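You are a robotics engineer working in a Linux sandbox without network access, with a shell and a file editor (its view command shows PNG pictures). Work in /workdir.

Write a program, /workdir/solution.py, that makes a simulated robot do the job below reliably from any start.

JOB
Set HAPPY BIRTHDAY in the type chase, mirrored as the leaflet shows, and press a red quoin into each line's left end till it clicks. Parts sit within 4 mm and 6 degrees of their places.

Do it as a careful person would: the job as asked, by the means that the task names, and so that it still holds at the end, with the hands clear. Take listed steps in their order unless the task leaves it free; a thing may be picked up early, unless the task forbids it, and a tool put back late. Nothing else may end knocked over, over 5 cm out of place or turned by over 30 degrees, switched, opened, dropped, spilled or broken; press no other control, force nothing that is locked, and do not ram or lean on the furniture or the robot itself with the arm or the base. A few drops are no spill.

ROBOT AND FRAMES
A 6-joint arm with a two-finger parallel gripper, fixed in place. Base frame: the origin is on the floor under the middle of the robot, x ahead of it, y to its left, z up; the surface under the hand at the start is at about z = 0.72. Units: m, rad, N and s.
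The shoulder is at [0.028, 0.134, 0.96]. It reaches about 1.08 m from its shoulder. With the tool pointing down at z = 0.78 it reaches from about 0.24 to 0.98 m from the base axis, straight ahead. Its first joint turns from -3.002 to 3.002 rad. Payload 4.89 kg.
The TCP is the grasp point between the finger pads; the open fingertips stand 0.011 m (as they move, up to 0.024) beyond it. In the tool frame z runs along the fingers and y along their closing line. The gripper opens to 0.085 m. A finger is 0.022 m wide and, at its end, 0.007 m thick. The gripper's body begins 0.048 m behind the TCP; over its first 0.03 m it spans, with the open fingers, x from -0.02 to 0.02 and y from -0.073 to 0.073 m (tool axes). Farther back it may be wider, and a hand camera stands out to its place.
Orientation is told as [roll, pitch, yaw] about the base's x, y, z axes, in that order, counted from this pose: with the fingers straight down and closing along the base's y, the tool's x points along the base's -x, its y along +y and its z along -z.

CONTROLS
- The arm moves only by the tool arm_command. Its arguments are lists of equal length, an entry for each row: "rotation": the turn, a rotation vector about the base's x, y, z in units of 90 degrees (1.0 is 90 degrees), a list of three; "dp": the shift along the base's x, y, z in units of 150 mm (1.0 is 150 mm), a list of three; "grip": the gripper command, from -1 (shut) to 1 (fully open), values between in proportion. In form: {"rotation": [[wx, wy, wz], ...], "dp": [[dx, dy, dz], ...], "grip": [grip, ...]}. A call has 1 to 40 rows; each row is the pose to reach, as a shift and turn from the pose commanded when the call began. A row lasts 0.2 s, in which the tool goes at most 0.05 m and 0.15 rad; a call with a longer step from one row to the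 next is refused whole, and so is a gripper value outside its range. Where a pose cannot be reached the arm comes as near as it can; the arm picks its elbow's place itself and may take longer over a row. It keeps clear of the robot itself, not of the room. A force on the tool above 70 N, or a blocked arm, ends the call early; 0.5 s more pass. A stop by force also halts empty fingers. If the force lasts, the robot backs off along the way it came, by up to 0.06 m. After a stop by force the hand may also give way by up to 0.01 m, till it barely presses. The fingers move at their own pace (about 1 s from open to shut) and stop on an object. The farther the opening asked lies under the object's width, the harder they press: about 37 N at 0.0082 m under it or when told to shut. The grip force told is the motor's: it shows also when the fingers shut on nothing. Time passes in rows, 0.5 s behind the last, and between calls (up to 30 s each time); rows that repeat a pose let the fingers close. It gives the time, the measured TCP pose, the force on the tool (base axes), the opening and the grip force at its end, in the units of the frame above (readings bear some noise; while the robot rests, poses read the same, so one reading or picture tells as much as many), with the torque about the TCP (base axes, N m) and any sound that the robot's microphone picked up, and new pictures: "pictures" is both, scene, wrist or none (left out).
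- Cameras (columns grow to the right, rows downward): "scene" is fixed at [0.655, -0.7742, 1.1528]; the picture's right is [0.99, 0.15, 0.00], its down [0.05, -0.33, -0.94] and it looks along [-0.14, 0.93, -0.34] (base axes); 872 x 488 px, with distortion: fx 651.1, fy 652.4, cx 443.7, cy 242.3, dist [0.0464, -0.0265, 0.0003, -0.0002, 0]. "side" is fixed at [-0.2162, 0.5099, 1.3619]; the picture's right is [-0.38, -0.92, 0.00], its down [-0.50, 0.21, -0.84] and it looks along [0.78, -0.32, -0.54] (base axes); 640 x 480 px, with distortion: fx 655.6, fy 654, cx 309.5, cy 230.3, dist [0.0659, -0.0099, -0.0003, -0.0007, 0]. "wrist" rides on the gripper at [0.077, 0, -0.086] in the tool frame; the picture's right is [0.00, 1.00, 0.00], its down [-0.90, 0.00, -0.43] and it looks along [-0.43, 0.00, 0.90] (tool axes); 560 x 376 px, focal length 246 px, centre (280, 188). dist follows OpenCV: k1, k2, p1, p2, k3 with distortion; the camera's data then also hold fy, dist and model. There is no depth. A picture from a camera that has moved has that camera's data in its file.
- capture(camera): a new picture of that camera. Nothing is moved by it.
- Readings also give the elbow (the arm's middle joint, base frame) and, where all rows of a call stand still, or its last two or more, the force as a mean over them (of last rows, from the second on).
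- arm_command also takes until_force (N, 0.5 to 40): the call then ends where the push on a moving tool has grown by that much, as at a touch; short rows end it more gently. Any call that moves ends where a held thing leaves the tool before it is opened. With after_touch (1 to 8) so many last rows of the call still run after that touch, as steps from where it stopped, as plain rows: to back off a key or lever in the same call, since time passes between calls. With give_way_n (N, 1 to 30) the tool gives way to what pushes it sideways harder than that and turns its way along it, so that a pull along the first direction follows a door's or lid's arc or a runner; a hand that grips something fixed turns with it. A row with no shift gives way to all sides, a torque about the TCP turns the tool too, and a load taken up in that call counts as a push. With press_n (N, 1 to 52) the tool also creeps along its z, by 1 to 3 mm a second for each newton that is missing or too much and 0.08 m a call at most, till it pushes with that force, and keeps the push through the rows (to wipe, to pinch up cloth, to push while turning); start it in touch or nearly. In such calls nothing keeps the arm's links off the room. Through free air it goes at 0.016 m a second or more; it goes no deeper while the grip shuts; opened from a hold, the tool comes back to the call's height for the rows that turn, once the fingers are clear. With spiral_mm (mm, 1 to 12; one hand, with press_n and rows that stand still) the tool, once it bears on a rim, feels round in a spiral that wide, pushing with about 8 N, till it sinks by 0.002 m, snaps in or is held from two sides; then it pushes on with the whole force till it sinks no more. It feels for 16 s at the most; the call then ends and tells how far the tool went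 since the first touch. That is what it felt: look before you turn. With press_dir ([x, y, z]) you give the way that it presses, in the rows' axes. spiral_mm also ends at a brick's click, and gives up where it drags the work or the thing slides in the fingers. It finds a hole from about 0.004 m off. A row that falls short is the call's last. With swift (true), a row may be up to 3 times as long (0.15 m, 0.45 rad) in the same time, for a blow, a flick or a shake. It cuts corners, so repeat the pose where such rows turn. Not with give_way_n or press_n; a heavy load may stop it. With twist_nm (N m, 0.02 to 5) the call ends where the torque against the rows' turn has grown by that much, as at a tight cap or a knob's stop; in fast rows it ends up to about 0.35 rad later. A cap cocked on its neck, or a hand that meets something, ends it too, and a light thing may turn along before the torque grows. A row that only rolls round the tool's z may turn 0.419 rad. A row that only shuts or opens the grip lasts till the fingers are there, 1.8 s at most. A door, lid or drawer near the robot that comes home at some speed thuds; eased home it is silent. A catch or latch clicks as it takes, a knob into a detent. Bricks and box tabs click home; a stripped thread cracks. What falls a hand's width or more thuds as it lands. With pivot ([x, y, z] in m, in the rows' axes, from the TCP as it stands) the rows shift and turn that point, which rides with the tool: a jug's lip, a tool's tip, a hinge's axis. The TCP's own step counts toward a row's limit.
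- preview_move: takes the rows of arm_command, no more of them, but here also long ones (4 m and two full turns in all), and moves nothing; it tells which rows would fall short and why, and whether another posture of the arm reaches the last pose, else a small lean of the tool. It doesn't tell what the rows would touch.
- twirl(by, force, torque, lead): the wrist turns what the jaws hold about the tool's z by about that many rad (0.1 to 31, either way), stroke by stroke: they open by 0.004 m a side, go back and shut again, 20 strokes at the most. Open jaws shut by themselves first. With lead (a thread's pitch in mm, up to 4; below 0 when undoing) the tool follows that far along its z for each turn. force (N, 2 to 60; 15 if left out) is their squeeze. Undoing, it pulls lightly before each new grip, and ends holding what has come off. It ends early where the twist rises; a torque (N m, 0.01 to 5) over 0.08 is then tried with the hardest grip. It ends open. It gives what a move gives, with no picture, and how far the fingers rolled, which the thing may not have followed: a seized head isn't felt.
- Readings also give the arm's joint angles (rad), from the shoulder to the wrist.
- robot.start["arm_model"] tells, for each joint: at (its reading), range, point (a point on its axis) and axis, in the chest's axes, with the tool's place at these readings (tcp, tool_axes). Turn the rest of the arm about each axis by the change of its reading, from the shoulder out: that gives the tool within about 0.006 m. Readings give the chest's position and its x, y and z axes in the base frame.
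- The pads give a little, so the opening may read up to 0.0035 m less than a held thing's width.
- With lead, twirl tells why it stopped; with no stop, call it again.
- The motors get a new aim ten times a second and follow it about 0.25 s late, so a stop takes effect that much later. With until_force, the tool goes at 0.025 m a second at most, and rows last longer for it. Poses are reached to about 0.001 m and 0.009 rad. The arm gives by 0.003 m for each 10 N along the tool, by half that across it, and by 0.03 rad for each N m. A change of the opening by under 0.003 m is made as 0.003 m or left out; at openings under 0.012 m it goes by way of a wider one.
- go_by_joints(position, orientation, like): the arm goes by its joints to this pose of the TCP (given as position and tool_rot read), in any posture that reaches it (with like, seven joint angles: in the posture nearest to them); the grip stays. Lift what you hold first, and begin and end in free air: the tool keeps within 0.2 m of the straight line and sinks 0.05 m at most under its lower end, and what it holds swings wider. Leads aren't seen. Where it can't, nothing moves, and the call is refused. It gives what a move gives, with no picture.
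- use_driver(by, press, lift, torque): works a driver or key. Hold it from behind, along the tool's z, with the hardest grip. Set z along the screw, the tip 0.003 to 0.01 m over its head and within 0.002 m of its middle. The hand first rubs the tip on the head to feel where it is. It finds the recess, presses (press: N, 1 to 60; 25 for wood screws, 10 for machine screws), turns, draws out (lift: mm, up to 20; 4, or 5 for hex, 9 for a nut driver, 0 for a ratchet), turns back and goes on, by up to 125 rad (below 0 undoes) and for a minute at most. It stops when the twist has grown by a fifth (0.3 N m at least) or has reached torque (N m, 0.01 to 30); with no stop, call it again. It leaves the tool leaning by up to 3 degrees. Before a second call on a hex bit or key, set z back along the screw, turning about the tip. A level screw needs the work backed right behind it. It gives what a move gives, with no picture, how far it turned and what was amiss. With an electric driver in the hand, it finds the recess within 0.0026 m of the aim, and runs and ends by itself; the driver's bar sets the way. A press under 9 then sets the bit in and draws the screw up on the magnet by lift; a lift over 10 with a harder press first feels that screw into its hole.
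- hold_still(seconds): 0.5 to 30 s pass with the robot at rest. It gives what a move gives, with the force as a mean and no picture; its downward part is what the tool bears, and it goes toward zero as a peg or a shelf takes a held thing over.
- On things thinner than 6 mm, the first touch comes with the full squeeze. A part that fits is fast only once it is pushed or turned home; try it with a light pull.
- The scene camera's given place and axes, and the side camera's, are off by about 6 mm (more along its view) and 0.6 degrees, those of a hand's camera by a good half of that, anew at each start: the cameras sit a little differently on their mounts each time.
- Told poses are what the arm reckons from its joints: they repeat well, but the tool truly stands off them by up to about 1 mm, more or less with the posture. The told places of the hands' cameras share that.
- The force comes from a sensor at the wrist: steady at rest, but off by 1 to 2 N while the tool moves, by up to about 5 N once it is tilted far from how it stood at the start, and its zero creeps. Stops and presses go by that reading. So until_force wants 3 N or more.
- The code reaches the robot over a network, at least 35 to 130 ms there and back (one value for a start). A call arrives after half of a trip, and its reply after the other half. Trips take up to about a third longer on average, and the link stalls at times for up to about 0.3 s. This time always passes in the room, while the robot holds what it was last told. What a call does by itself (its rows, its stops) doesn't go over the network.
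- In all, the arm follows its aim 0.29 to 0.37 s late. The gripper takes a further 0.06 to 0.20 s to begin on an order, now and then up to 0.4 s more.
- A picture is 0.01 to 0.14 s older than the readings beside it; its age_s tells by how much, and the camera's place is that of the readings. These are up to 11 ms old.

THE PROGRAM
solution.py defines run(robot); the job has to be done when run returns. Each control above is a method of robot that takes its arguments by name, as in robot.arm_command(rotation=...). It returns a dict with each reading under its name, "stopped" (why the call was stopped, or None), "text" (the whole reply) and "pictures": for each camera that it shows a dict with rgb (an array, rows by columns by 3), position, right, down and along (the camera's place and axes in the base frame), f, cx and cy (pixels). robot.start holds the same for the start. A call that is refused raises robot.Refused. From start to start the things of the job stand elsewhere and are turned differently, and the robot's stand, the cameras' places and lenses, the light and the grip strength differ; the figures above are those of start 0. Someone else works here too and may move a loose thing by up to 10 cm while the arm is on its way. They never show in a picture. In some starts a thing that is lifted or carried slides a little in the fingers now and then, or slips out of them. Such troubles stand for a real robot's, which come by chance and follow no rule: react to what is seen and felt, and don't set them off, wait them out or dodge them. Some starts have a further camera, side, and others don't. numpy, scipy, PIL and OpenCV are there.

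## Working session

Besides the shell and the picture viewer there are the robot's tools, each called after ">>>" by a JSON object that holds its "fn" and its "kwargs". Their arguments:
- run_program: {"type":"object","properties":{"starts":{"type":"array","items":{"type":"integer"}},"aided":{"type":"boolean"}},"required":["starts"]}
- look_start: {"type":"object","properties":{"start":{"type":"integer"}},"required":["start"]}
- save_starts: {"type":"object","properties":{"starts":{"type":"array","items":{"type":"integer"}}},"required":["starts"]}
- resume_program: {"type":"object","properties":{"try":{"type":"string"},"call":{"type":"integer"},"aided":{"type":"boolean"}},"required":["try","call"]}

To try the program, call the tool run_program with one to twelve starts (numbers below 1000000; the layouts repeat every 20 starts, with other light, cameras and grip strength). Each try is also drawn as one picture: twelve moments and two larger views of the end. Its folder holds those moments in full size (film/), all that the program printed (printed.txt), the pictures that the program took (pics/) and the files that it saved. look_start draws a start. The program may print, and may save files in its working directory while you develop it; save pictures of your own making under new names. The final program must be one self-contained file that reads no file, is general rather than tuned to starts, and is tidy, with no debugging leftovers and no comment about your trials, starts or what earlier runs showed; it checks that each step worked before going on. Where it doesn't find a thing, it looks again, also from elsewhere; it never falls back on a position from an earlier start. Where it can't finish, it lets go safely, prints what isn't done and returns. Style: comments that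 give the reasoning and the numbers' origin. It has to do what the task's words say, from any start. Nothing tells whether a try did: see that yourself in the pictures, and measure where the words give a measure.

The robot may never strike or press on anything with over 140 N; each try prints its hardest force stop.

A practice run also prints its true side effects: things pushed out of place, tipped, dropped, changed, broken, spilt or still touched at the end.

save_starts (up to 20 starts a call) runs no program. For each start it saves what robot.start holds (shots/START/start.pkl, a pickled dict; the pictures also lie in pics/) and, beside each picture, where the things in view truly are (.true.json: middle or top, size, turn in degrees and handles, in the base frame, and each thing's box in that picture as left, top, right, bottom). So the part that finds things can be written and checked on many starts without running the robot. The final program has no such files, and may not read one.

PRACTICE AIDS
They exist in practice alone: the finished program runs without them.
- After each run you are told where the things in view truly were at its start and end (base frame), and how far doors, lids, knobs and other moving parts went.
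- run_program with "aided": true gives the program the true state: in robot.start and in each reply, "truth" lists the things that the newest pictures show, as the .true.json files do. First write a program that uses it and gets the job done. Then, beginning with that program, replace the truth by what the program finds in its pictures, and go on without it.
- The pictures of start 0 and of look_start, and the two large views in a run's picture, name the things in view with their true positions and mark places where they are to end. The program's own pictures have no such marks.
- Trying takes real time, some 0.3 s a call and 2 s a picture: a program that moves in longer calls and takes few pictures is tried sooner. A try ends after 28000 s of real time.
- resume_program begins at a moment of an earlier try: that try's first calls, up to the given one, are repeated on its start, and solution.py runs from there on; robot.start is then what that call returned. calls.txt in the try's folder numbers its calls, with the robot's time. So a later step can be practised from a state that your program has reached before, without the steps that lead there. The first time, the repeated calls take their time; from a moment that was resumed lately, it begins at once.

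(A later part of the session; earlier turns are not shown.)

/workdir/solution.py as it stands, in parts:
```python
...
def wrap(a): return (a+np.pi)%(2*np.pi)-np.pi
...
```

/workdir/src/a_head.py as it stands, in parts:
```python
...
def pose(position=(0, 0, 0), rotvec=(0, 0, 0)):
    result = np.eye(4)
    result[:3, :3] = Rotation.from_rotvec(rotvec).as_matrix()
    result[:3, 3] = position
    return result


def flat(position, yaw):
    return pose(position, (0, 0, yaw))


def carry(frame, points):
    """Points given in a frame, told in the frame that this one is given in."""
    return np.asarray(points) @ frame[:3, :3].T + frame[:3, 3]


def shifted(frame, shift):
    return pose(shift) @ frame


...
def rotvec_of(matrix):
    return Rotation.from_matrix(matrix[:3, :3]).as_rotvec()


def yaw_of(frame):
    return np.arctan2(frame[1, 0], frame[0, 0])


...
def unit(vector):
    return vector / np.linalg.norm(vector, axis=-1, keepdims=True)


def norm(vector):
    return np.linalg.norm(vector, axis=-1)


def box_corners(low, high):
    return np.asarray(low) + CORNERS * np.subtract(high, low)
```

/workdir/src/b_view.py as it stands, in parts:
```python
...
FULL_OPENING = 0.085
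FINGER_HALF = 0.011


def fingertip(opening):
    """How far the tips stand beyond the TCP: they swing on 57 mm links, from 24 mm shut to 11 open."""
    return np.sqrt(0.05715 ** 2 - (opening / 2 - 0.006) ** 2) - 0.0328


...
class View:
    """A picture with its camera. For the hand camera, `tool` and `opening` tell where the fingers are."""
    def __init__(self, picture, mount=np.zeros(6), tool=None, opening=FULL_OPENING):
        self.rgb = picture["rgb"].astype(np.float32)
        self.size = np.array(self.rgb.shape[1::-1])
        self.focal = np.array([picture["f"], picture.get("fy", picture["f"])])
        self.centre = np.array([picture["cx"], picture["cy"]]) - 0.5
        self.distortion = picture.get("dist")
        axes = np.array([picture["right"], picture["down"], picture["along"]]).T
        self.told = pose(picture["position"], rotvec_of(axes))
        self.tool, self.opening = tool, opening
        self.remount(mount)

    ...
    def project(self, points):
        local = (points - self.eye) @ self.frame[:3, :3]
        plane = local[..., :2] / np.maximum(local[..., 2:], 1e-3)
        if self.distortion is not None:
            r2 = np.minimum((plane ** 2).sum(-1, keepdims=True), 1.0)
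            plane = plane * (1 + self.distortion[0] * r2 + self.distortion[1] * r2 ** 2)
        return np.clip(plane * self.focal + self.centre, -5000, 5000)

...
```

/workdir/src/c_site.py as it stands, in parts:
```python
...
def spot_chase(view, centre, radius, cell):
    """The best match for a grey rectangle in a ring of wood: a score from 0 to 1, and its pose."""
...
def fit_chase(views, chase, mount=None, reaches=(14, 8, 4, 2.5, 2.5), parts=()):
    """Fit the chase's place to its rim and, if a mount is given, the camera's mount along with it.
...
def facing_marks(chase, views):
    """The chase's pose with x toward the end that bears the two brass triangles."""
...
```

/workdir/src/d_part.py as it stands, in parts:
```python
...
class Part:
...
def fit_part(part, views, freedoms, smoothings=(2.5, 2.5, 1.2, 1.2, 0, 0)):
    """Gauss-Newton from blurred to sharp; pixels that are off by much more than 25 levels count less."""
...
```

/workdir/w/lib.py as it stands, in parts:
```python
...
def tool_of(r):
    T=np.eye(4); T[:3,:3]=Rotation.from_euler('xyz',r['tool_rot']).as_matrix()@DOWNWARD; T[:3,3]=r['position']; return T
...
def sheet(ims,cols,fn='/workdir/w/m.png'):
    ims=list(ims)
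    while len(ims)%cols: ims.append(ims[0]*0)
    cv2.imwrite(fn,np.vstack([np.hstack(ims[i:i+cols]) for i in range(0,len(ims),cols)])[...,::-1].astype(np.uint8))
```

```bash
cd /workdir && python - <<'E'
import pickle,numpy as np
for s in range(20):
    d=pickle.load(open(f'shots/{s}/start.pkl','rb'))
    m=d['arm_model']
    if s==0: print(m)
    j=m['joints'] if 'joints' in m else m
    print(s,d['position'],d['chest position'],j[0]['point'],j[1]['point'],list(d['pictures']))
E
```

```text
{'at': [0.23702, -0.00559, 0.0, 2.01865, 2.01324, 1.57097, 0.23789], 'range': [[-2.96706, 2.96706], [-1.65806, 1.95477], [0.0, 0.0], [0.03491, 2.86234], [-1.15192, 4.76475], [-2.96706, 2.96706], [-3.05433, 3.05433]], 'point': [[0.06, 0.0, 0.0], [0.0276, 0.1341, 0.0], [0.0276, 0.1341, 0.0], [0.0561, 0.0063, 0.425], [0.4004, 0.0894, 0.2572], [0.3706, 0.2129, 0.2572], [0.4678, 0.2363, 0.1572]], 'axis': [[0.0, 0.0, 1.0], [-0.2348, 0.972, 0.0], [0.0, 0.0, 0.0], [-0.2348, 0.972, 0.0], [0.2348, -0.972, 0.0], [-0.9721, -0.2348, 0.0], [0.0001, -0.0002, -1.0]], 'slides': [False, False, False, False, False, False, False], 'tcp': [0.4678, 0.2363, 0.0151], 'tool_axes': [[-1.0, 0.0008, -0.0001], [0.0008, 1.0, -0.0002], [0.0001, -0.0002, -1.0]]}Traceback (most recent call last):
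  File "<stdin>", line 7, in <module>
KeyError: 0
```

```bash
cd /workdir && python - <<'E'
import pickle,numpy as np
for s in range(20):
    d=pickle.load(open(f'shots/{s}/start.pkl','rb'))
    m=d['arm_model']
    print(s,d['position'],d['chest position'],m['point'][0],m['at'][0],m['at'][-1],list(d['pictures']))
E
cat w/touch.py | head -40; cat runs/004_start1/printed.txt | head -30
```

```text
0 [0.4681, 0.2364, 0.9752] [0.0, -0.0002, 0.96] [0.06, 0.0, 0.0] 0.23702 0.23789 ['scene', 'wrist', 'side']
1 [0.0975, 0.5228, 0.9932] [-0.0001, -0.0001, 0.9602] [0.06, 0.0, 0.0] 1.24093 1.24075 ['scene', 'wrist', 'side']
2 [0.2992, 0.4272, 1.0111] [0.0002, -0.0001, 0.96] [0.06, 0.0, 0.0] 0.78418 0.78505 ['scene', 'wrist', 'side']
3 [0.3911, 0.4634, 0.9696] [-0.0, 0.0001, 0.9599] [0.06, 0.0, 0.0] 0.71279 0.71262 ['scene', 'wrist', 'side']
4 [0.5319, 0.1763, 1.0725] [-0.0002, -0.0, 0.9601] [0.06, 0.0, 0.0] 0.08884 0.08901 ['scene', 'wrist', 'side']
5 [0.0411, 0.499, 0.9875] [0.0001, 0.0, 0.9598] [0.06, 0.0, 0.0] 1.33832 1.3343 ['scene', 'wrist', 'side']
6 [0.2031, 0.4356, 1.0006] [-0.0001, -0.0001, 0.96] [0.06, 0.0, 0.0] 0.95644 0.95661 ['scene', 'wrist', 'side']
7 [0.5112, 0.0499, 0.968] [-0.0, 0.0, 0.9599] [0.06, 0.0, 0.0] -0.18937 -0.18919 ['scene', 'wrist', 'side']
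8 [0.4898, 0.4026, 1.0669] [0.0001, -0.0001, 0.9602] [0.06, 0.0, 0.0] 0.52308 0.5229 ['scene', 'wrist', 'side']
9 [0.5343, 0.3214, 1.0566] [0.0002, 0.0001, 0.96] [0.06, 0.0, 0.0] 0.35919 0.35971 ['scene', 'wrist', 'side']
10 [0.2084, 0.3834, 0.9815] [-0.0002, -0.0, 0.9599] [0.06, 0.0, 0.0] 0.8697 0.86865 ['scene', 'wrist', 'side']
11 [0.5094, 0.234, 0.9775] [0.0, -0.0, 0.96] [0.06, 0.0, 0.0] 0.21241 0.21153 ['scene', 'wrist', 'side']
12 [0.4235, 0.4516, 1.0117] [0.0002, 0.0, 0.96] [0.06, 0.0, 0.0] 0.66026 0.66043 ['scene', 'wrist', 'side']
13 [0.2772, 0.4947, 0.9718] [-0.0, 0.0, 0.96] [0.06, 0.0, 0.0] 0.9067 0.90635 ['scene', 'wrist', 'side']
14 [0.1552, 0.572, 0.994] [-0.0001, 0.0002, 0.96] [0.06, 0.0, 0.0] 1.17286 1.17321 ['scene', 'wrist', 'side']
15 [0.1724, 0.5579, 0.997] [0.0, 0.0, 0.9602] [0.06, 0.0, 0.0] 1.13377 1.13272 ['scene', 'wrist', 'side']
16 [0.6067, -0.1072, 0.9937] [-0.0, -0.0001, 0.9599] [0.06, 0.0, 0.0] -0.43686 -0.43686 ['scene', 'wrist', 'side']
17 [0.0883, 0.5027, 1.0323] [0.0001, 0.0, 0.96] [0.06, 0.0, 0.0] 1.24512 1.24547 ['scene', 'wrist', 'side']
18 [0.0608, 0.4956, 1.047] [0.0001, 0.0001, 0.96] [0.06, 0.0, 0.0] 1.29521 1.29521 ['scene', 'wrist', 'side']
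19 [0.3362, 0.3199, 1.0167] [-0.0, -0.0, 0.9601] [0.06, 0.0, 0.0] 0.53617 0.53686 ['scene', 'wrist', 'side']
def run(robot):
    a=Arm(robot); t=time.time()
    a.go([0.43,0.55,0.95])
    def touch(x,y,g,z0=0.78):
        a.go([x,y,z0],R0,g=g,hold=6)
        r0=robot.hold_still(seconds=0.5)
        r=a.go([x,y,0.73],step=0.002,until_force=4)
        r1=robot.hold_still(seconds=0.6)
        print('touch',x,y,g,r0['position'],r0['wrist_force'],'->',r1['position'],r1['wrist_force'],r1['width'],r1['tool_rot'])
        r=a.go([x,y,z0],hold=1); print('  back',r['position'])
    touch(0.40,0.525,-1)
    touch(0.40,0.525,-0.15)
    touch(0.40,0.525,0.0)
    touch(0.40,0.525,0.2)
    touch(0.40,0.6103,-1,0.79)
    touch(0.40,0.5793,-1,0.79)
    touch(0.50,0.6413,-1,0.79)
    touch(0.40,0.6103,1,0.79)
    for g in (1,0.6,0.3,0.1,0,-0.15,-0.4,-0.7,-1):
        r=a.go([0.40,0.45,0.8],g=g,hold=5,pics='wrist',tag=g); print(g,r['width'])
    pickle.dump(a.log,open('log.pkl','wb'))
STOP stopped in row 16: the force on the tool changed by as much as was asked; the commanded pose now lies on the row's line, as far along as the tool got [0.4    0.525  0.7415] clock: 10.1
position: [0.3996, 0.525, 0.7529]
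tool_rot: [0.002, 0.002, 0.0]
wrist_force: [0.1, 0.1, 0.4]
torque: [-0.01, 0.0, 0.01]
width: 0.0
grasp_force: 18.9
joint angles: [0.78, 0.658, 0.0, 1.789, 2.447, 1.569, 0.78]
elbow: [0.2401, 0.1878, 1.2961]
joints allow a turn about the tool's z of: [2.269, -3.84]
chest position: [-0.0001, -0.0001, 0.9602]
chest axes: [[1.0, 0.0, 0.0], [0.0, 1.0, 0.0], [0.0, 0.0, 1.0]]
stopped in row 16: the force on the tool changed by as much as was asked; the commanded pose now lies on the row's line, as far along as the tool got
touch 0.4 0.525 -1 [0.3994, 0.5249, 0.7801] [-0.2, 0.0, 0.3] -> [0.3996, 0.525, 0.753] [0.0, -0.1, 0.2] 0.0 [0.002, 0.002, 0.0]
  back [0.4002, 0.5247, 0.7797]
STOP stopped in row 9: the force on the tool changed by as much as was asked; the commanded pose now lies on the row's line, as far along as the tool got [0.4    0.525  0.7415] clock: 18.0
position: [0.4003, 0.5245, 0.7669]
tool_rot: [0.002, 0.002, 0.0]
wrist_force: [-0.1, 0.4, 0.1]
torque: [-0.06, -0.01, 0.01]
width: 0.036
grasp_force: 0.1
joint angles: [0.778, 0.632, 0.0, 1.785, 2.417, 1.567, 0.778]
elbow: [0.234, 0.181, 1.3031]
joints allow a turn about the tool's z of: [2.269, -3.84]
chest position: [-0.0001, -0.0001, 0.9602]
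chest axes: [[1.0, 0.0, 0.0], [0.0, 1.0, 0.0], [0.0, 0.0, 1.0]]
stopped in row 9: the force on the tool changed by as much as was asked; the commanded pose now lies on the row's line, as far along as the tool got
touch 0.4 0.525 -0.15 [0.4003, 0.5247, 0.7796] [0.1, -0.1, -0.7] -> [0.4003, 0.5246, 0.7669] [-0.3, 0.3, 0.6] 0.036 [0.002, 0.002, 0.0]
  back [0.3997, 0.5253, 0.7803]
```

```bash
cd /workdir && ls runs/006_start103 runs/006_start103/film | head -30; python - <<'E'
import sys; sys.path.insert(0,'w')
from lib import *
ims=[]
for s in range(20):
    d=pickle.load(open(f'shots/{s}/start.pkl','rb'))
    T=tool_of(d)
    for cam in('scene','side'):
        v=View(d['pictures'][cam]); c=carry(T,(0.04,0,-0.06)); p=v.project(c)
        if (p>50).all() and (p<v.size-50).all():
            n=int(0.3*v.focal[0]/norm(c-v.eye)); o=(p-n/2).astype(int); im=cv2.getRectSubPix(v.rgb,(n,n),tuple(map(float,p))); k=400/n
            im=cv2.resize(im,(400,400),interpolation=cv2.INTER_CUBIC).clip(0,255); im=(255*(im/255)**0.6).astype(np.uint8).copy()
            q=(v.project(carry(T,box_corners((0.06,-0.05,-0.12),(0.1,0.05,-0.075))))-p)*k+200
            for a in q: cv2.circle(im,tuple(a.astype(int)),2,(255,0,0),-1)
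            ims.append((norm(c-v.eye),im))
ims.sort(key=lambda x:x[0]); print(len(ims)); sheet([x[1] for x in ims[:8]],4)
E
```

```text
runs/006_start103:
calls.txt
film
film.png
log.pkl
pics
printed.txt
solution.py

runs/006_start103/film:
00_0s.png
01_8s.png
02_14s.png
03_29s.png
04_36s.png
05_43s.png
06_50s.png
07_58s.png
08_64s.png
09_77s.png
10_82s.png
11_83s.png
30
```

View /workdir/w/m.png

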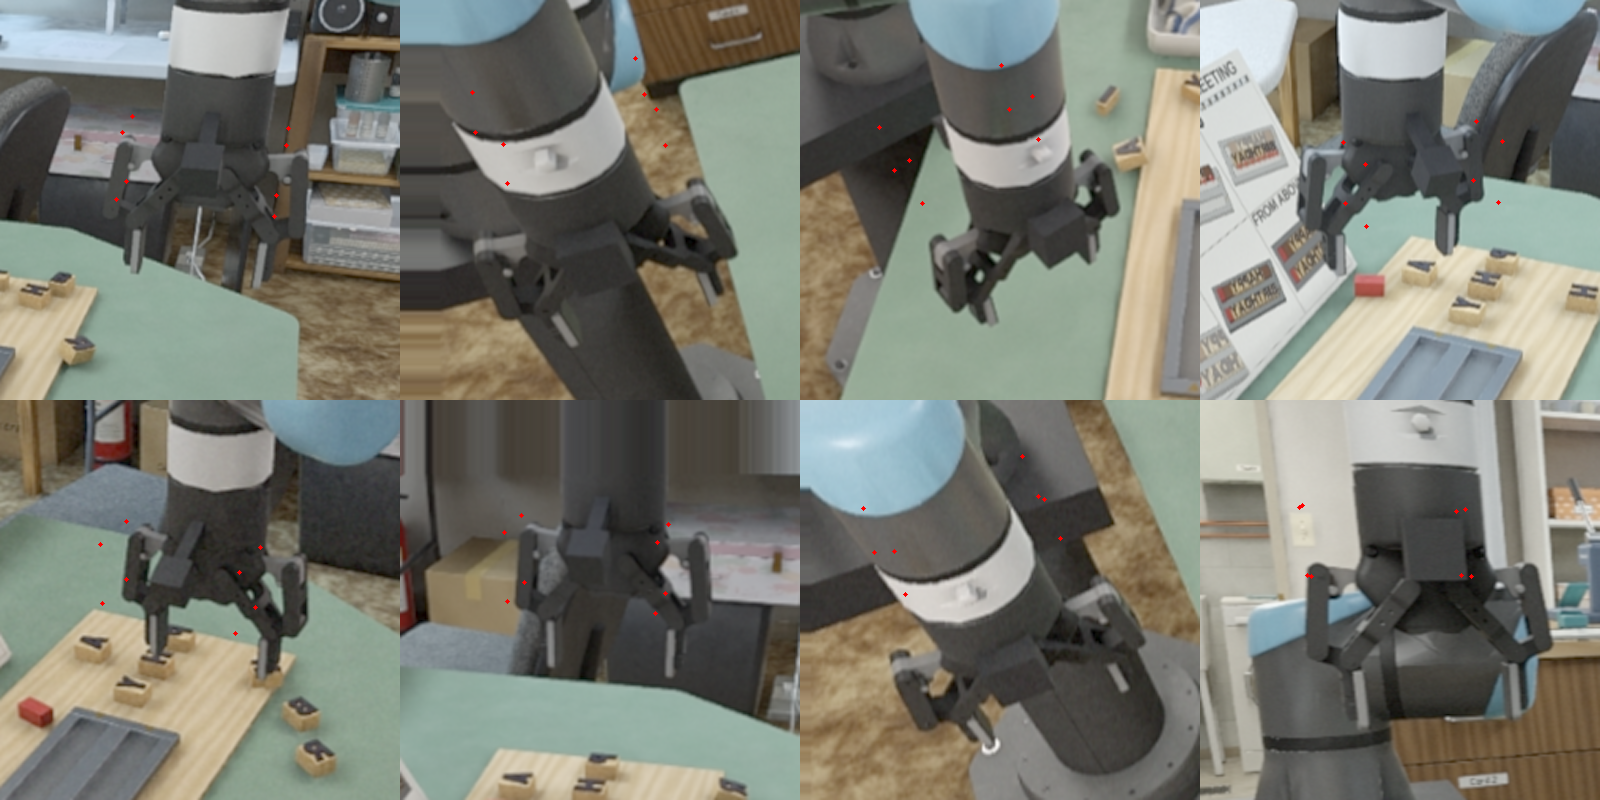

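```bash
cd /workdir && python - <<'E'
import re
s=open('src/b_view.py').read()
s=s.replace('''FINGER_HALF = 0.011
''','''FINGER_HALF = 0.011
CAMERA_PLACE = np.array([0.077, 0, -0.086])
''')
s=s.replace('''        self.told = pose(picture["position"], rotvec_of(axes))
''','''        # Counted from the tool's reading, the hand camera's place is in the frame that moves are made in.
        self.told = pose(picture["position"] if tool is None else carry(tool, CAMERA_PLACE), rotvec_of(axes))
''')
open('src/b_view.py','w').write(s)
E
cat > src/f_arm.py <<'E'
# ------------------------------------------------------------------------------------------------
# The arm. Its lengths are those of robot.start["arm_model"].
# ------------------------------------------------------------------------------------------------
SHOULDER_PLACE = np.array([0.06, 0, 0.96])      # on the first joint's axis
HAND_LENGTH = 0.242                             # from the last two joints' crossing to the TCP
WRIST_LINK, SIDE_OFFSET = 0.0997, 0.1333
REACH = 0.805                                   # upper arm and forearm are 0.817 long when straight
ROLL_LIMIT = 2.95                               # the last joint ends at 3.05


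class Unfinished(Exception):
    """The job can't be carried on."""


def hand(position, yaw, lean=(0, 0, 0)):
    """A tool pose whose camera looks toward `yaw`: pointing down, then leant by a rotation vector."""
    result = pose(position, lean)
    result[:3, :3] = result[:3, :3] @ flat((0, 0, 0), yaw)[:3, :3] @ DOWNWARD
    return result


def lean_of(direction, start=-UP):
    """The shortest turn that takes `start` to this direction."""
    axis = np.cross(start, direction)
    return axis * np.arctan2(norm(axis), start @ direction) / max(norm(axis), 1e-9)


def posture(tool):
    """The first and the last joint's angles for a tool pose, and the middles of the three wrist joints."""
    third = carry(tool, (0, 0, -HAND_LENGTH))
    x, y, _ = third - SHOULDER_PLACE
    swing = np.arctan2(y, x) - np.arcsin(min(1, SIDE_OFFSET / np.hypot(x, y)))
    sideways = np.array([-np.sin(swing), np.cos(swing), 0])
    link = unit(np.cross(tool[:3, 2], sideways))
    second = third - WRIST_LINK * link
    return swing, np.arctan2(tool[:3, 1] @ link, tool[:3, 1] @ sideways), (second - SIDE_OFFSET * sideways, second, third)


def reachable(tool):
    _, roll, wrist = posture(tool)
    return abs(roll) < ROLL_LIMIT and norm(wrist[0] - SHOULDER_PLACE) < REACH


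def way(start, end, step, turn):
    """Poses along the straight line, turning the way round that keeps the last joint off its ends."""
    def numbers(tool):
        lean = lean_of(tool[:3, 2])
        swing, roll, _ = posture(tool)
        yaw = yaw_of(pose(rotvec=-lean)[:3, :3] @ tool[:3, :3] @ DOWNWARD)
        return np.r_[tool[:3, 3], swing - roll + wrap(yaw - swing + roll), lean]

    first = numbers(start)
    change = numbers(end) - first
    count = int(max(norm(change[:3]) / step, (abs(change[3]) + norm(change[4:])) / turn)) + 1
    return [hand(row[:3], row[3], row[4:]) for row in first + np.arange(1, count + 1)[:, None] / count * change]


class Arm:
    STEP, TURN = 0.045, 0.14        # per row, a little under the limits
    ROWS = 20                       # per call, so that a call never turns by half a turn

    def __init__(self, robot):
        self.robot, self.mount, self.opening = robot, np.zeros(6), FULL_OPENING
        self.read(robot.start)

    def read(self, reply):
        """At rest and unloaded the tool is within 0.5 mm of its aim, so moves are counted from its reading."""
        self.tool = pose(reply["position"])
        self.tool[:3, :3] = Rotation.from_euler("xyz", reply["tool_rot"]).as_matrix() @ DOWNWARD
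        self.width, self.force = reply["width"], np.array(reply["wrist_force"])
        self.reply = reply

    def rows(self, poses, start):
        return {"rotation": [(rotvec_of(tool[:3, :3] @ start[:3, :3].T) / (np.pi / 2)).tolist() for tool in poses],
                "dp": [((tool[:3, 3] - start[:3, 3]) / 0.15).tolist() for tool in poses],
                "grip": [float(np.clip(2 * self.opening / FULL_OPENING - 1, -1, 1))] * len(poses)}

    def move(self, target, step=STEP, **options):
        """Go straight to a pose. Tells whether the arm was left to go all the way."""
        poses = way(self.tool, target, step, self.TURN)
        poses.append(poses[-1])     # lets the arm settle
        start = self.tool
        while poses:
            batch, poses = poses[:self.ROWS], poses[self.ROWS:]
            self.read(self.robot.arm_command(**self.rows(batch, start), **options))
            start = batch[-1]
            if self.reply["stopped"] or ("until_force" not in options and norm(self.tool[:3, 3] - start[:3, 3]) > 0.01):
                return False
        return True

    def feel(self, shift, step=0.002, force=4):
        """Move slowly until something is touched. Tells whether it was."""
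        return not self.move(shifted(self.tool, shift), step, until_force=force)

    def grip(self, opening):
        self.opening = opening
        self.read(self.robot.arm_command(**self.rows([self.tool] * 2, self.tool)))

    def look(self):
        return View(self.robot.capture(camera="wrist")["pictures"]["wrist"], self.mount, self.tool, self.width)
E
cat > w/mech.py <<'E'
import pickle,time
def kind_of(th): return {'spacing':'spacer','spring':'quoin'}.get(th['name'].split()[0]) or th['name'].split()[1].upper()
def run(robot):
    np.set_printoptions(precision=4,suppress=True)
    a=Arm(robot); L=[]
    def look(tag):
        v=a.look(); L.append((tag,v)); return v
    sc,ch=max((spot_chase(View(p),(0.4,0.3,0.744),0.8,0.006) for k,p in robot.start['pictures'].items() if k!='wrist'),key=lambda x:x[0])
    if ch[:2,1]@ch[:2,3]<0: ch=ch@flat((0,0,0),np.pi)
    a.move(hand(carry(ch,(0,-0.06,0.25)),yaw_of(ch)+np.pi/2))
    v=look('first'); sc,c2=spot_chase(v,ch[:3,3],0.25,0.003); ch=flat(c2[:3,3],yaw_of(ch)+wrap(yaw_of(c2)-yaw_of(ch),np.pi)); V=[v]
    for yaw,pitch in ((0,0),(0.7,0),(np.pi-0.7,0),(np.pi,0),(np.pi,0.4),(0,0.4)):
        y=yaw_of(ch)+yaw
        a.move(hand(carry(ch,(-np.cos(yaw)*0.03*(pitch>0),0,0.066 if pitch else 0.106)),y,pitch*flat((0,0,0),y)[:3,1])); V.append(look('cal'))
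    ch,a.mount,sup=fit_chase(V,ch,np.zeros(6)); ch=facing_marks(ch,V); print(ch[:3,3],yaw_of(ch),sup)
    r=robot.preview_move(**a.rows([hand((0.061,0.336,0.93),np.pi/2)],a.tool)); print(r)
    r=robot.preview_move(**a.rows([hand((0.5,0.336,0.93),0)],a.tool)); print(r)
    T=[th for th in robot.start['truth'] if th['tilt']<3 and np.hypot(*th['centre'][:2])<0.9]
    x=CHANNEL_END; Y=LINES[1][0]
    def rel(): return carry(np.linalg.inv(ch),a.tool[:3,3])
    for kind in ('H','A','quoin'):
        th=[t for t in T if kind_of(t)==kind][0]; c=np.array(th['centre']); c[2]=0.720 if c[2]<0.735 else 0.729
        p=Part(kind,flat(c,np.radians(th['yaw'])))
        for side in (0,np.pi):
            G=hand((min(0,p.width/2-0.0125),0,0.0115+fingertip(0.036)),side)
            if reachable(p.frame@G) and reachable(ch@G) and np.cos(yaw_of(p.frame)+side-yaw_of(ch)-np.pi/2)>-0.01: break
        a.opening=0.054
        a.move(shifted(p.frame@G,0.055*UP)); v=look('hover'); p=fit_part(p,[v],SLIDING)
        a.feel((0,0,0)) if 0 else None
        a.move(shifted(p.frame@G,0.018*UP)); print('down',a.move(p.frame@G,0.005,until_force=5))
        a.grip(0.024); print('grip',a.width,a.reply['grasp_force'],a.force,a.reply['clock']); look('gripped')
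        a.move(shifted(a.tool,0.06*UP)); look('lifted')
        slot=ch@flat((x-0.0025-p.width/2,Y,-CHANNEL_DEPTH),0)
        if kind=='quoin': slot=ch@flat((-CHANNEL_END+0.0015+p.width/2,Y,-CHANNEL_DEPTH),0)
        a.move(shifted(slot@G,0.06*UP)); a.move(shifted(slot@G,0.028*UP)); v=look('above')
        held=p.at(a.tool@np.linalg.inv(G)); h2=fit_part(held,[v],SLIDING); print('in hand',(np.linalg.inv(held.frame)@h2.frame)[:3,3],yaw_of(np.linalg.inv(held.frame)@h2.frame))
        c2,_,sup=fit_chase([v],ch,None,(4,2.5),[h2]); print('chase',(np.linalg.inv(ch)@c2)[:3,3],yaw_of(np.linalg.inv(ch)@c2),sup)
        slot=c2@np.linalg.inv(ch)@slot
        a.move(shifted(slot@np.linalg.inv(h2.frame)@a.tool,0.022*UP))
        print('touch',a.feel(-0.026*UP),rel()-G[:3,3],a.force,a.reply['text'].splitlines()[-1][:100])
        look('down')
        if kind!='quoin':
            a.move(shifted(a.tool,0.0007*UP)); r0=rel()
            for d in ((0,1,0),(0,-1,0)):
                print(' side',a.feel(ch[:3,:3]@d*0.004,0.0004,3),rel()-G[:3,3],a.force)
            a.move(shifted(a.tool,ch[:3,1]*(r0-rel())[1]))
            print(' slide',a.feel(ch[:3,0]*0.006,0.0005,3),rel()-G[:3,3]+[p.width/2,0,0],a.force)
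        else:
            for f in (10,20,30,38):
                print(' press',f,a.feel(-0.015*UP,0.001,f),rel()-G[:3,3],a.force,[l for l in a.reply['text'].splitlines() if 'click' in l or 'sound' in l],[k for k in a.reply]if f==10 else '')
            look('pressed')
        a.grip(0.045); a.move(shifted(a.tool,0.045*UP)); v=look('set')
        q=fit_part(p.at(slot),[v],SLIDING); c2,_,sup=fit_chase([v],ch,None,(4,2.5),[q]); print(' set',(np.linalg.inv(c2)@q.frame)[:3,3],yaw_of(np.linalg.inv(c2)@q.frame),'chase',(np.linalg.inv(ch)@c2)[:3,3],a.reply['clock'])
        x=(np.linalg.inv(c2)@q.frame)[0,3]-p.width/2
        a.move(shifted(a.tool,0.02*UP))
    pickle.dump([(t,v.__dict__) for t,v in L],open('log.pkl','wb'))
E
cat src/*.py w/mech.py > solution.py; python -c "import solution"
```

```text
(no output)
```

>>> {"fn": "run_program", "kwargs": {"starts": [2], "aided": true}}

```text
start 2: the program ran to its end; ended at 118 s after 86 calls; force stops 0; side effects: none; picture: runs/007_start2/film.png
truly, at the start (base frame, m): spacing block middle [0.081, 0.63, 0.738], turned 0.0 degrees; letter h block middle [0.583, 0.63, 0.741], turned 0.0 degrees; letter a block middle [0.15, 0.609, 0.741], turned 74.0 degrees; letter p block middle [0.649, 0.63, 0.741], turned 0.0 degrees; letter p block middle [-0.026, 0.69, 0.741], turned -170.0 degrees; letter y block middle [0.51, 0.577, 0.741], turned -6.0 degrees; spacing block middle [0.168, 0.733, 0.738], turned -76.0 degrees; letter b block middle [0.525, 0.453, 0.732], turned 177.0 degrees; letter i block middle [0.011, 0.416, 0.732], turned -15.0 degrees; letter r block middle [0.639, 0.413, 0.732], turned 158.0 degrees; letter t block middle [0.14, 0.655, 0.741], turned 98.0 degrees; letter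 h block middle [0.609, 0.515, 0.741], turned -155.0 degrees; letter d block middle [0.099, 0.759, 0.741], turned 142.0 degrees; letter a block middle [0.583, 0.715, 0.741], turned 0.0 degrees; letter y block middle [0.062, 0.41, 0.732], turned -35.0 degrees; spring quoin middle [0.458, 0.714, 0.739], turned -148.0 degrees
truly, at the end (base frame, m): spacing block middle [0.081, 0.63, 0.738], turned 0.0 degrees; letter h block middle [0.43, 0.579, 0.746], turned 0.0 degrees; letter a block middle [0.401, 0.58, 0.746], turned 0.0 degrees; letter p block middle [0.649, 0.63, 0.741], turned 0.0 degrees; letter p block middle [-0.026, 0.69, 0.741], turned -170.0 degrees; letter y block middle [0.51, 0.577, 0.741], turned -6.0 degrees; spacing block middle [0.168, 0.733, 0.738], turned -76.0 degrees; letter b block middle [0.525, 0.453, 0.732], turned 177.0 degrees; letter i block middle [0.011, 0.416, 0.732], turned -15.0 degrees; letter r block middle [0.639, 0.413, 0.732], turned 158.0 degrees; letter t block middle [0.14, 0.655, 0.741], turned 98.0 degrees; letter h block middle [0.609, 0.515, 0.741], turned -155.0 degrees; letter d block middle [0.099, 0.759, 0.741], turned 142.0 degrees; letter a block middle [0.583, 0.715, 0.741], turned 0.0 degrees; letter y block middle [0.062, 0.41, 0.732], turned -35.0 degrees; spring quoin middle [0.231, 0.58, 0.745], turned 0.0 degrees
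ot_top_z': [0.729, 0.752]}, {'name': 'letter a block', 'centre': [0.583, 0.715, 0.741], 'size': [0.03, 0.036, 0.023], 'yaw': 0.0, 'tilt': 0, 'foot_top_z': [0.729, 0.752]}, {'name': 'letter y block', 'centre': [0.062, 0.41, 0.732], 'size': [0.027, 0.036, 0.023], 'yaw': -35.0, 'tilt': 0, 'foot_top_z': [0.72, 0.743]}, {'name': 'spring quoin', 'centre': [0.458, 0.714, 0.739], 'size': [0.02, 0.036, 0.021], 'yaw': -148.0, 'tilt': 0, 'foot_top_z': [0.729, 0.75]}], 'pictures': {}}
down True
grip 0.036 43.2 [-0.2 -0.2  0.4] 31.5
in hand [-0.0006  0.0001  0.    ] 0.005997100154124675
chase [-0.0001  0.0004  0.    ] -0.0003950458023375495 28.0
touch True [ 0.0945 -0.0307 -0.0086] [0.2 0.1 0. ] stopped in row 14: the force on the tool changed by as much as was asked; the commanded pose now lie
 side True [ 0.0951 -0.0299 -0.0081] [-0.1 -0.8 -0.6]
 side True [ 0.0946 -0.0308 -0.008 ] [ 0.1  0.4 -0.3]
 slide True [ 0.1119 -0.0309 -0.0083] [-0.9  0.5 -0.2]
 set [ 0.0969 -0.0309 -0.01  ] -0.0018793097188438389 chase [0.0002 0.0002 0.    ] 51.4
down True
grip 0.036 43.3 [ 0.  -0.2  0.6] 60.0
in hand [-0.0002 -0.0007 -0.    ] -0.010619439813864344
chase [-0.0002  0.0001  0.    ] -0.0014827822183429496 36.0
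touch True [ 0.066  -0.0299 -0.0097] [-0.1 -0.3  0.3] stopped in row 14: the force on the tool changed by as much as was asked; the commanded pose now lie
 side True [ 0.0655 -0.0301 -0.009 ] [ 0.1 -0.6 -0.5]
 side True [ 0.0653 -0.0309 -0.0089] [-0.2  0.4 -0.7]
 slide True [ 0.0837 -0.0301 -0.0092] [-1.   0.  -0.7]
 set [ 0.068  -0.0303 -0.01  ] -0.006645519974867015 chase [0.0006 0.0004 0.    ] 81.8
down True
grip 0.036 43.0 [0.  0.1 0.2] 89.3
in hand [-0.  0. -0.] 0.0031862199720831463
chase [ 0.0006 -0.0005  0.    ] 0.0009303386420786743 33.0
touch True [-0.0989 -0.0312 -0.0082] [ 0.2 -0.3  0.4] stopped in row 13: the force on the tool changed by as much as was asked; the commanded pose now lie
 press 10 True [-0.0988 -0.031  -0.0082] [-0.1 -0.3  0.9] [] ['stopped', 'text', 'clock', 'position', 'tool_rot', 'wrist_force', 'torque', 'width', 'grasp_force', 'joint angles', 'elbow', "joints allow a turn about the tool's z of", 'chest position', 'chest axes', 'stopped in row 7', 'truth', 'pictures']
 press 20 True [-0.0988 -0.0307 -0.0096] [ 0.1 -0.2  1.1] [] 
 press 30 True [-0.1012 -0.031  -0.0097] [-4.6 -0.3  3.6] [] 
 press 38 False [-0.1008 -0.0311 -0.0105] [-9.6 -6.8 36.7] [] 
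 set [-0.1016 -0.0305 -0.01  ] -0.000631584083906797 chase [ 0.0005 -0.0001  0.    ] 116.7
```

```bash
cd /workdir && tail -14 runs/007_start2/calls.txt | cut -c1-400; head -c 700 runs/007_start2/printed.txt; echo; grep -o "{'stopped.\{0,400\}" runs/007_start2/printed.txt; python - <<'E'
import sys; sys.path.insert(0,'w')
from lib import *
L=pickle.load(open('runs/007_start2/log.pkl','rb'))
ims=[]
for t,d in L[7:]:
    if t in('gripped','above','down','set','pressed'):
        im=d['rgb'][:,100:460].clip(0,255).astype(np.uint8).copy(); cv2.putText(im,t,(5,20),0,0.7,(255,0,0),2); ims.append(im)
sheet(ims[:4]+ims[5:8]+ims[8:],4)
E
```

```text
73 96.5 s arm_command
74 96.5 s capture
75 97.7 s arm_command
76 100.9 s arm_command
77 101.0 s capture
78 102.9 s arm_command
79 105.5 s arm_command
80 109.0 s arm_command
81 113.0 s arm_command
82 113.1 s capture
83 115.4 s arm_command
84 116.7 s arm_command
85 116.8 s capture
86 117.9 s arm_command
[0.3329 0.6093 0.744 ] -0.005043028638507965 58.285714285714285
{'stopped': None, 'text': "would fall short: row 1 (row 1: the arm would meet the robot's body; short by 0.012 m and 0.052 rad; no clear posture reaches the last pose from here; it does with the tool turned by [-0.192, -0.192, 0.0] rad about the base axes)", 'would fall short': "row 1 (row 1: the arm would meet the robot's body; short by 0.012 m and 0.052 rad; no clear posture reaches the last pose from here; it does with the tool turned by [-0.192, -0.192, 0.0] rad about the base axes)", 'truth': [{'name': 'spacing block', 'centre': [0.081, 0.63, 0.738], 'size': [0.033, 0.036, 0.019], 'yaw': 0.0, 'tilt': 0, 'foot_top_z': [0.729
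{'stopped': None, 'text': "would fall short: row 1 (row 1: the arm would meet the robot's body; short by 0.012 m and 0.052 rad; no clear posture reaches the last pose from here; it does with the tool turned by [-0.192, -0.192, 0.0] rad about the base axes)", 'would fall short': "row 1 (row 1: the arm would meet the robot's body; short by 0.012 m and 0.052 rad; no clear posture reaches the last pose from he
{'stopped': None, 'text': 'every row is in reach', 'every row is in reach': '', 'truth': [{'name': 'spacing block', 'centre': [0.081, 0.63, 0.738], 'size': [0.033, 0.036, 0.019], 'yaw': 0.0, 'tilt': 0, 'foot_top_z': [0.729, 0.748]}, {'name': 'letter h block', 'centre': [0.583, 0.63, 0.741], 'size': [0.028, 0.036, 0.023], 'yaw': 0.0, 'tilt': 0, 'foot_top_z': [0.729, 0.752]}, {'name': 'letter a block', 'cent
```

View /workdir/w/m.png

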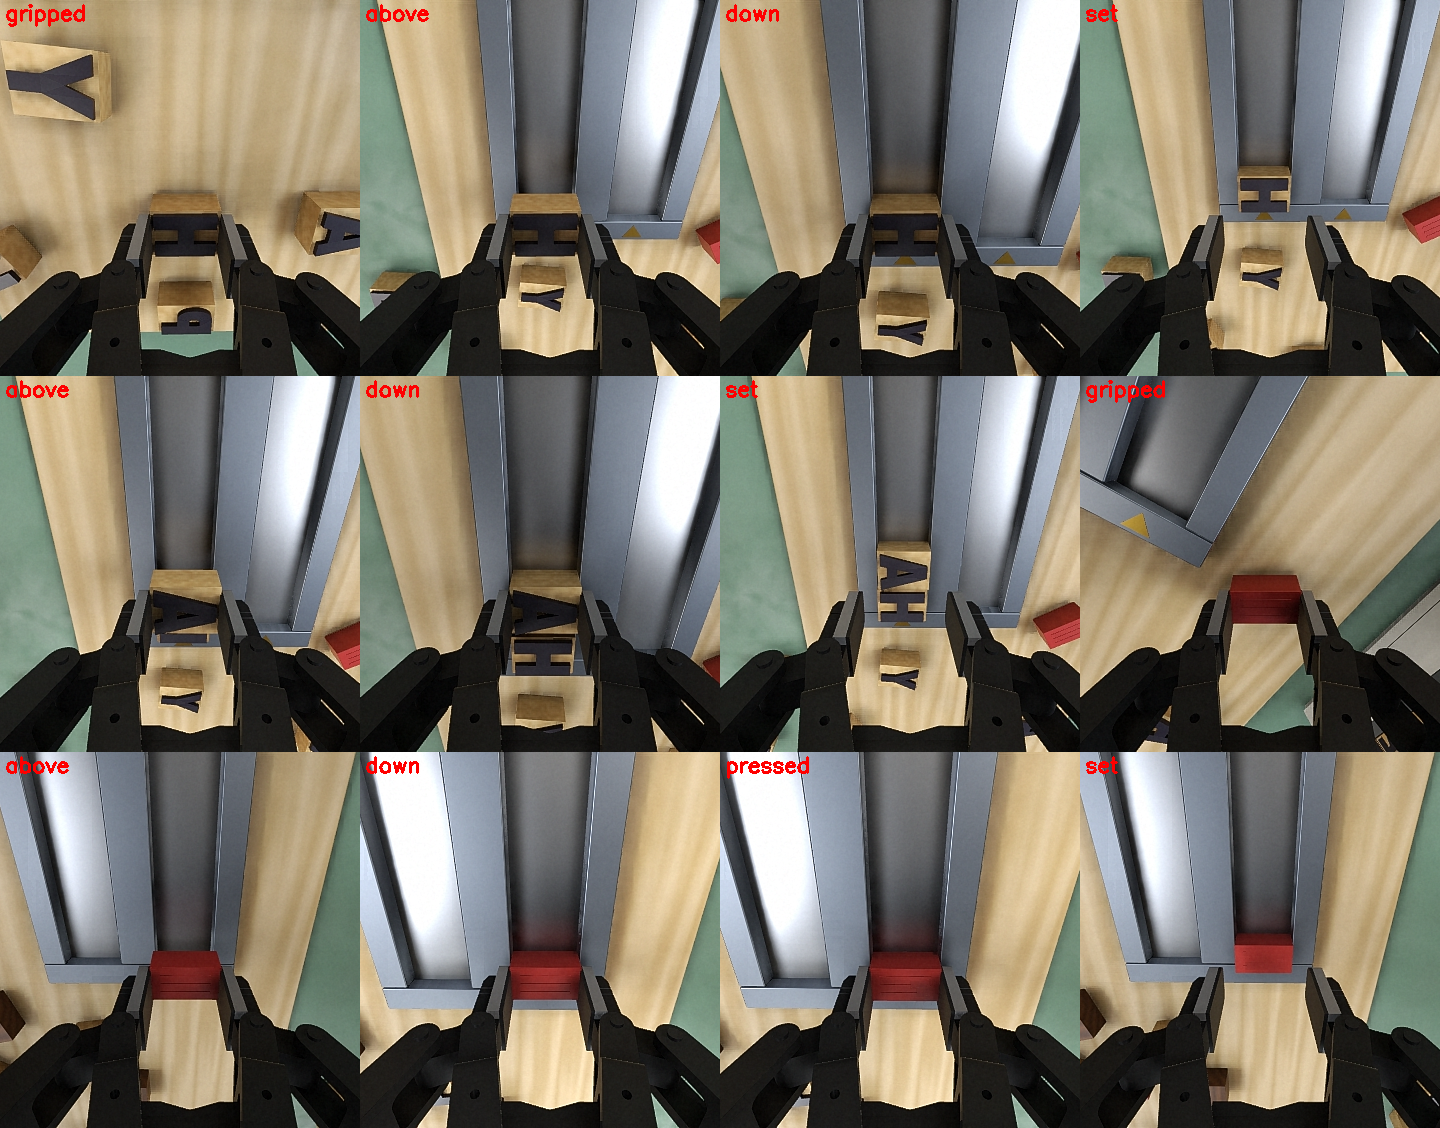

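```bash
cd /workdir && cat > w/mech2.py <<'E'
def run(robot):
    np.set_printoptions(precision=4,suppress=True)
    a=Arm(robot); a.opening=0.024
    std=('clock','tool_rot','torque','grasp_force','joint','elbow','chest')
    def show(t): print(t,' | '.join(l[:160] for l in a.reply['text'].splitlines() if not l.startswith(std)))
    show('start')
    a.feel(-0.026*UP); show('touch')
    for f in (10,20,30):
        a.feel(-0.015*UP,0.001,f); show(f)
        a.read(robot.hold_still(seconds=0.5)); show(' hold')
    a.feel(0.004*UP,0.001,8); show('pull')
    a.grip(0.045); show('open'); a.move(shifted(a.tool,0.045*UP)); show('up')
E
cat src/*.py w/mech2.py > solution.py
```

```text
(no output)
```

>>> {"fn": "resume_program", "kwargs": {"try": "007_start2", "call": 75}}

```text
start 2: the program ran to its end; ended at 117 s after 10 calls; force stops 0; side effects: none; picture: runs/008_start2/film.png
truly, at the start (base frame, m): spacing block middle [0.081, 0.63, 0.738], turned 0.0 degrees; letter h block middle [0.583, 0.63, 0.741], turned 0.0 degrees; letter a block middle [0.15, 0.609, 0.741], turned 74.0 degrees; letter p block middle [0.649, 0.63, 0.741], turned 0.0 degrees; letter p block middle [-0.026, 0.69, 0.741], turned -170.0 degrees; letter y block middle [0.51, 0.577, 0.741], turned -6.0 degrees; spacing block middle [0.168, 0.733, 0.738], turned -76.0 degrees; letter b block middle [0.525, 0.453, 0.732], turned 177.0 degrees; letter i block middle [0.011, 0.416, 0.732], turned -15.0 degrees; letter r block middle [0.639, 0.413, 0.732], turned 158.0 degrees; letter t block middle [0.14, 0.655, 0.741], turned 98.0 degrees; letter h block middle [0.609, 0.515, 0.741], turned -155.0 degrees; letter d block middle [0.099, 0.759, 0.741], turned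 142.0 degrees; letter a block middle [0.583, 0.715, 0.741], turned 0.0 degrees; letter y block middle [0.062, 0.41, 0.732], turned -35.0 degrees; spring quoin middle [0.458, 0.714, 0.739], turned -148.0 degrees
truly, at the end (base frame, m): spacing block middle [0.081, 0.63, 0.738], turned 0.0 degrees; letter h block middle [0.43, 0.579, 0.746], turned 0.0 degrees; letter a block middle [0.401, 0.58, 0.746], turned 0.0 degrees; letter p block middle [0.649, 0.63, 0.741], turned 0.0 degrees; letter p block middle [-0.026, 0.69, 0.741], turned -170.0 degrees; letter y block middle [0.51, 0.577, 0.741], turned -6.0 degrees; spacing block middle [0.168, 0.733, 0.738], turned -76.0 degrees; letter b block middle [0.525, 0.453, 0.732], turned 177.0 degrees; letter i block middle [0.011, 0.416, 0.732], turned -15.0 degrees; letter r block middle [0.639, 0.413, 0.732], turned 158.0 degrees; letter t block middle [0.14, 0.655, 0.741], turned 98.0 degrees; letter h block middle [0.609, 0.515, 0.741], turned -155.0 degrees; letter d block middle [0.099, 0.759, 0.741], turned 142.0 degrees; letter a block middle [0.583, 0.715, 0.741], turned 0.0 degrees; letter y block middle [0.062, 0.41, 0.732], turned -35.0 degrees; spring quoin middle [0.231, 0.579, 0.745], turned 0.0 degrees
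start position: [0.231, 0.5786, 0.7911] | wrist_force: [0.0, -0.2, -0.1] | width: 0.036
touch position: [0.2313, 0.5787, 0.7703] | wrist_force: [0.2, -0.3, 0.6] | width: 0.036 | stopped in row 13: the force on the tool changed by as much as was asked; the commanded pose now lies on the row's line, as far along as the tool got
10 position: [0.2314, 0.5789, 0.7703] | wrist_force: [0.1, -0.3, 0.7] | width: 0.036 | stopped in row 7: the force on the tool changed by as much as was asked; the commanded pose now lies on the row's line, as far along as the tool got
 hold position: [0.2314, 0.5789, 0.7703] | wrist_force: [-0.1, -0.5, 0.8] | mean force: [0.08, -0.41, 0.79] | width: 0.036
20 position: [0.2315, 0.579, 0.7691] | wrist_force: [0.0, -0.2, 1.0] | width: 0.036 | stopped in row 10: the force on the tool changed by as much as was asked; the commanded pose now lies on the row's line, as far along as the tool got
 hold position: [0.2315, 0.5791, 0.7691] | wrist_force: [0.0, -0.4, 0.3] | mean force: [0.1, -0.2, 0.58] | width: 0.036
30 position: [0.229, 0.5789, 0.7689] | wrist_force: [-4.5, -0.6, 2.3] | width: 0.036 | heard: snap | stopped in row 15: the force on the tool changed by as much as was asked; the commanded pose now lies on the row's line, as far along as the tool got
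 hold position: [0.2291, 0.5788, 0.7689] | wrist_force: [-5.6, 1.0, 3.4] | mean force: [-5.1, 0.64, 2.86] | width: 0.036
pull position: [0.2291, 0.5788, 0.7689] | wrist_force: [0.1, 0.3, -0.8] | width: 0.036 | stopped in row 6: the force on the tool changed by as much as was asked; the commanded pose now lies on the row's line, as far along as the tool got
open position: [0.2291, 0.5788, 0.7689] | wrist_force: [0.4, 0.2, -0.4] | mean force: [0.25, 0.0, -0.41] | width: 0.0449
up position: [0.229, 0.5786, 0.8142] | wrist_force: [0.2, 0.0, -0.6] | width: 0.0449
```

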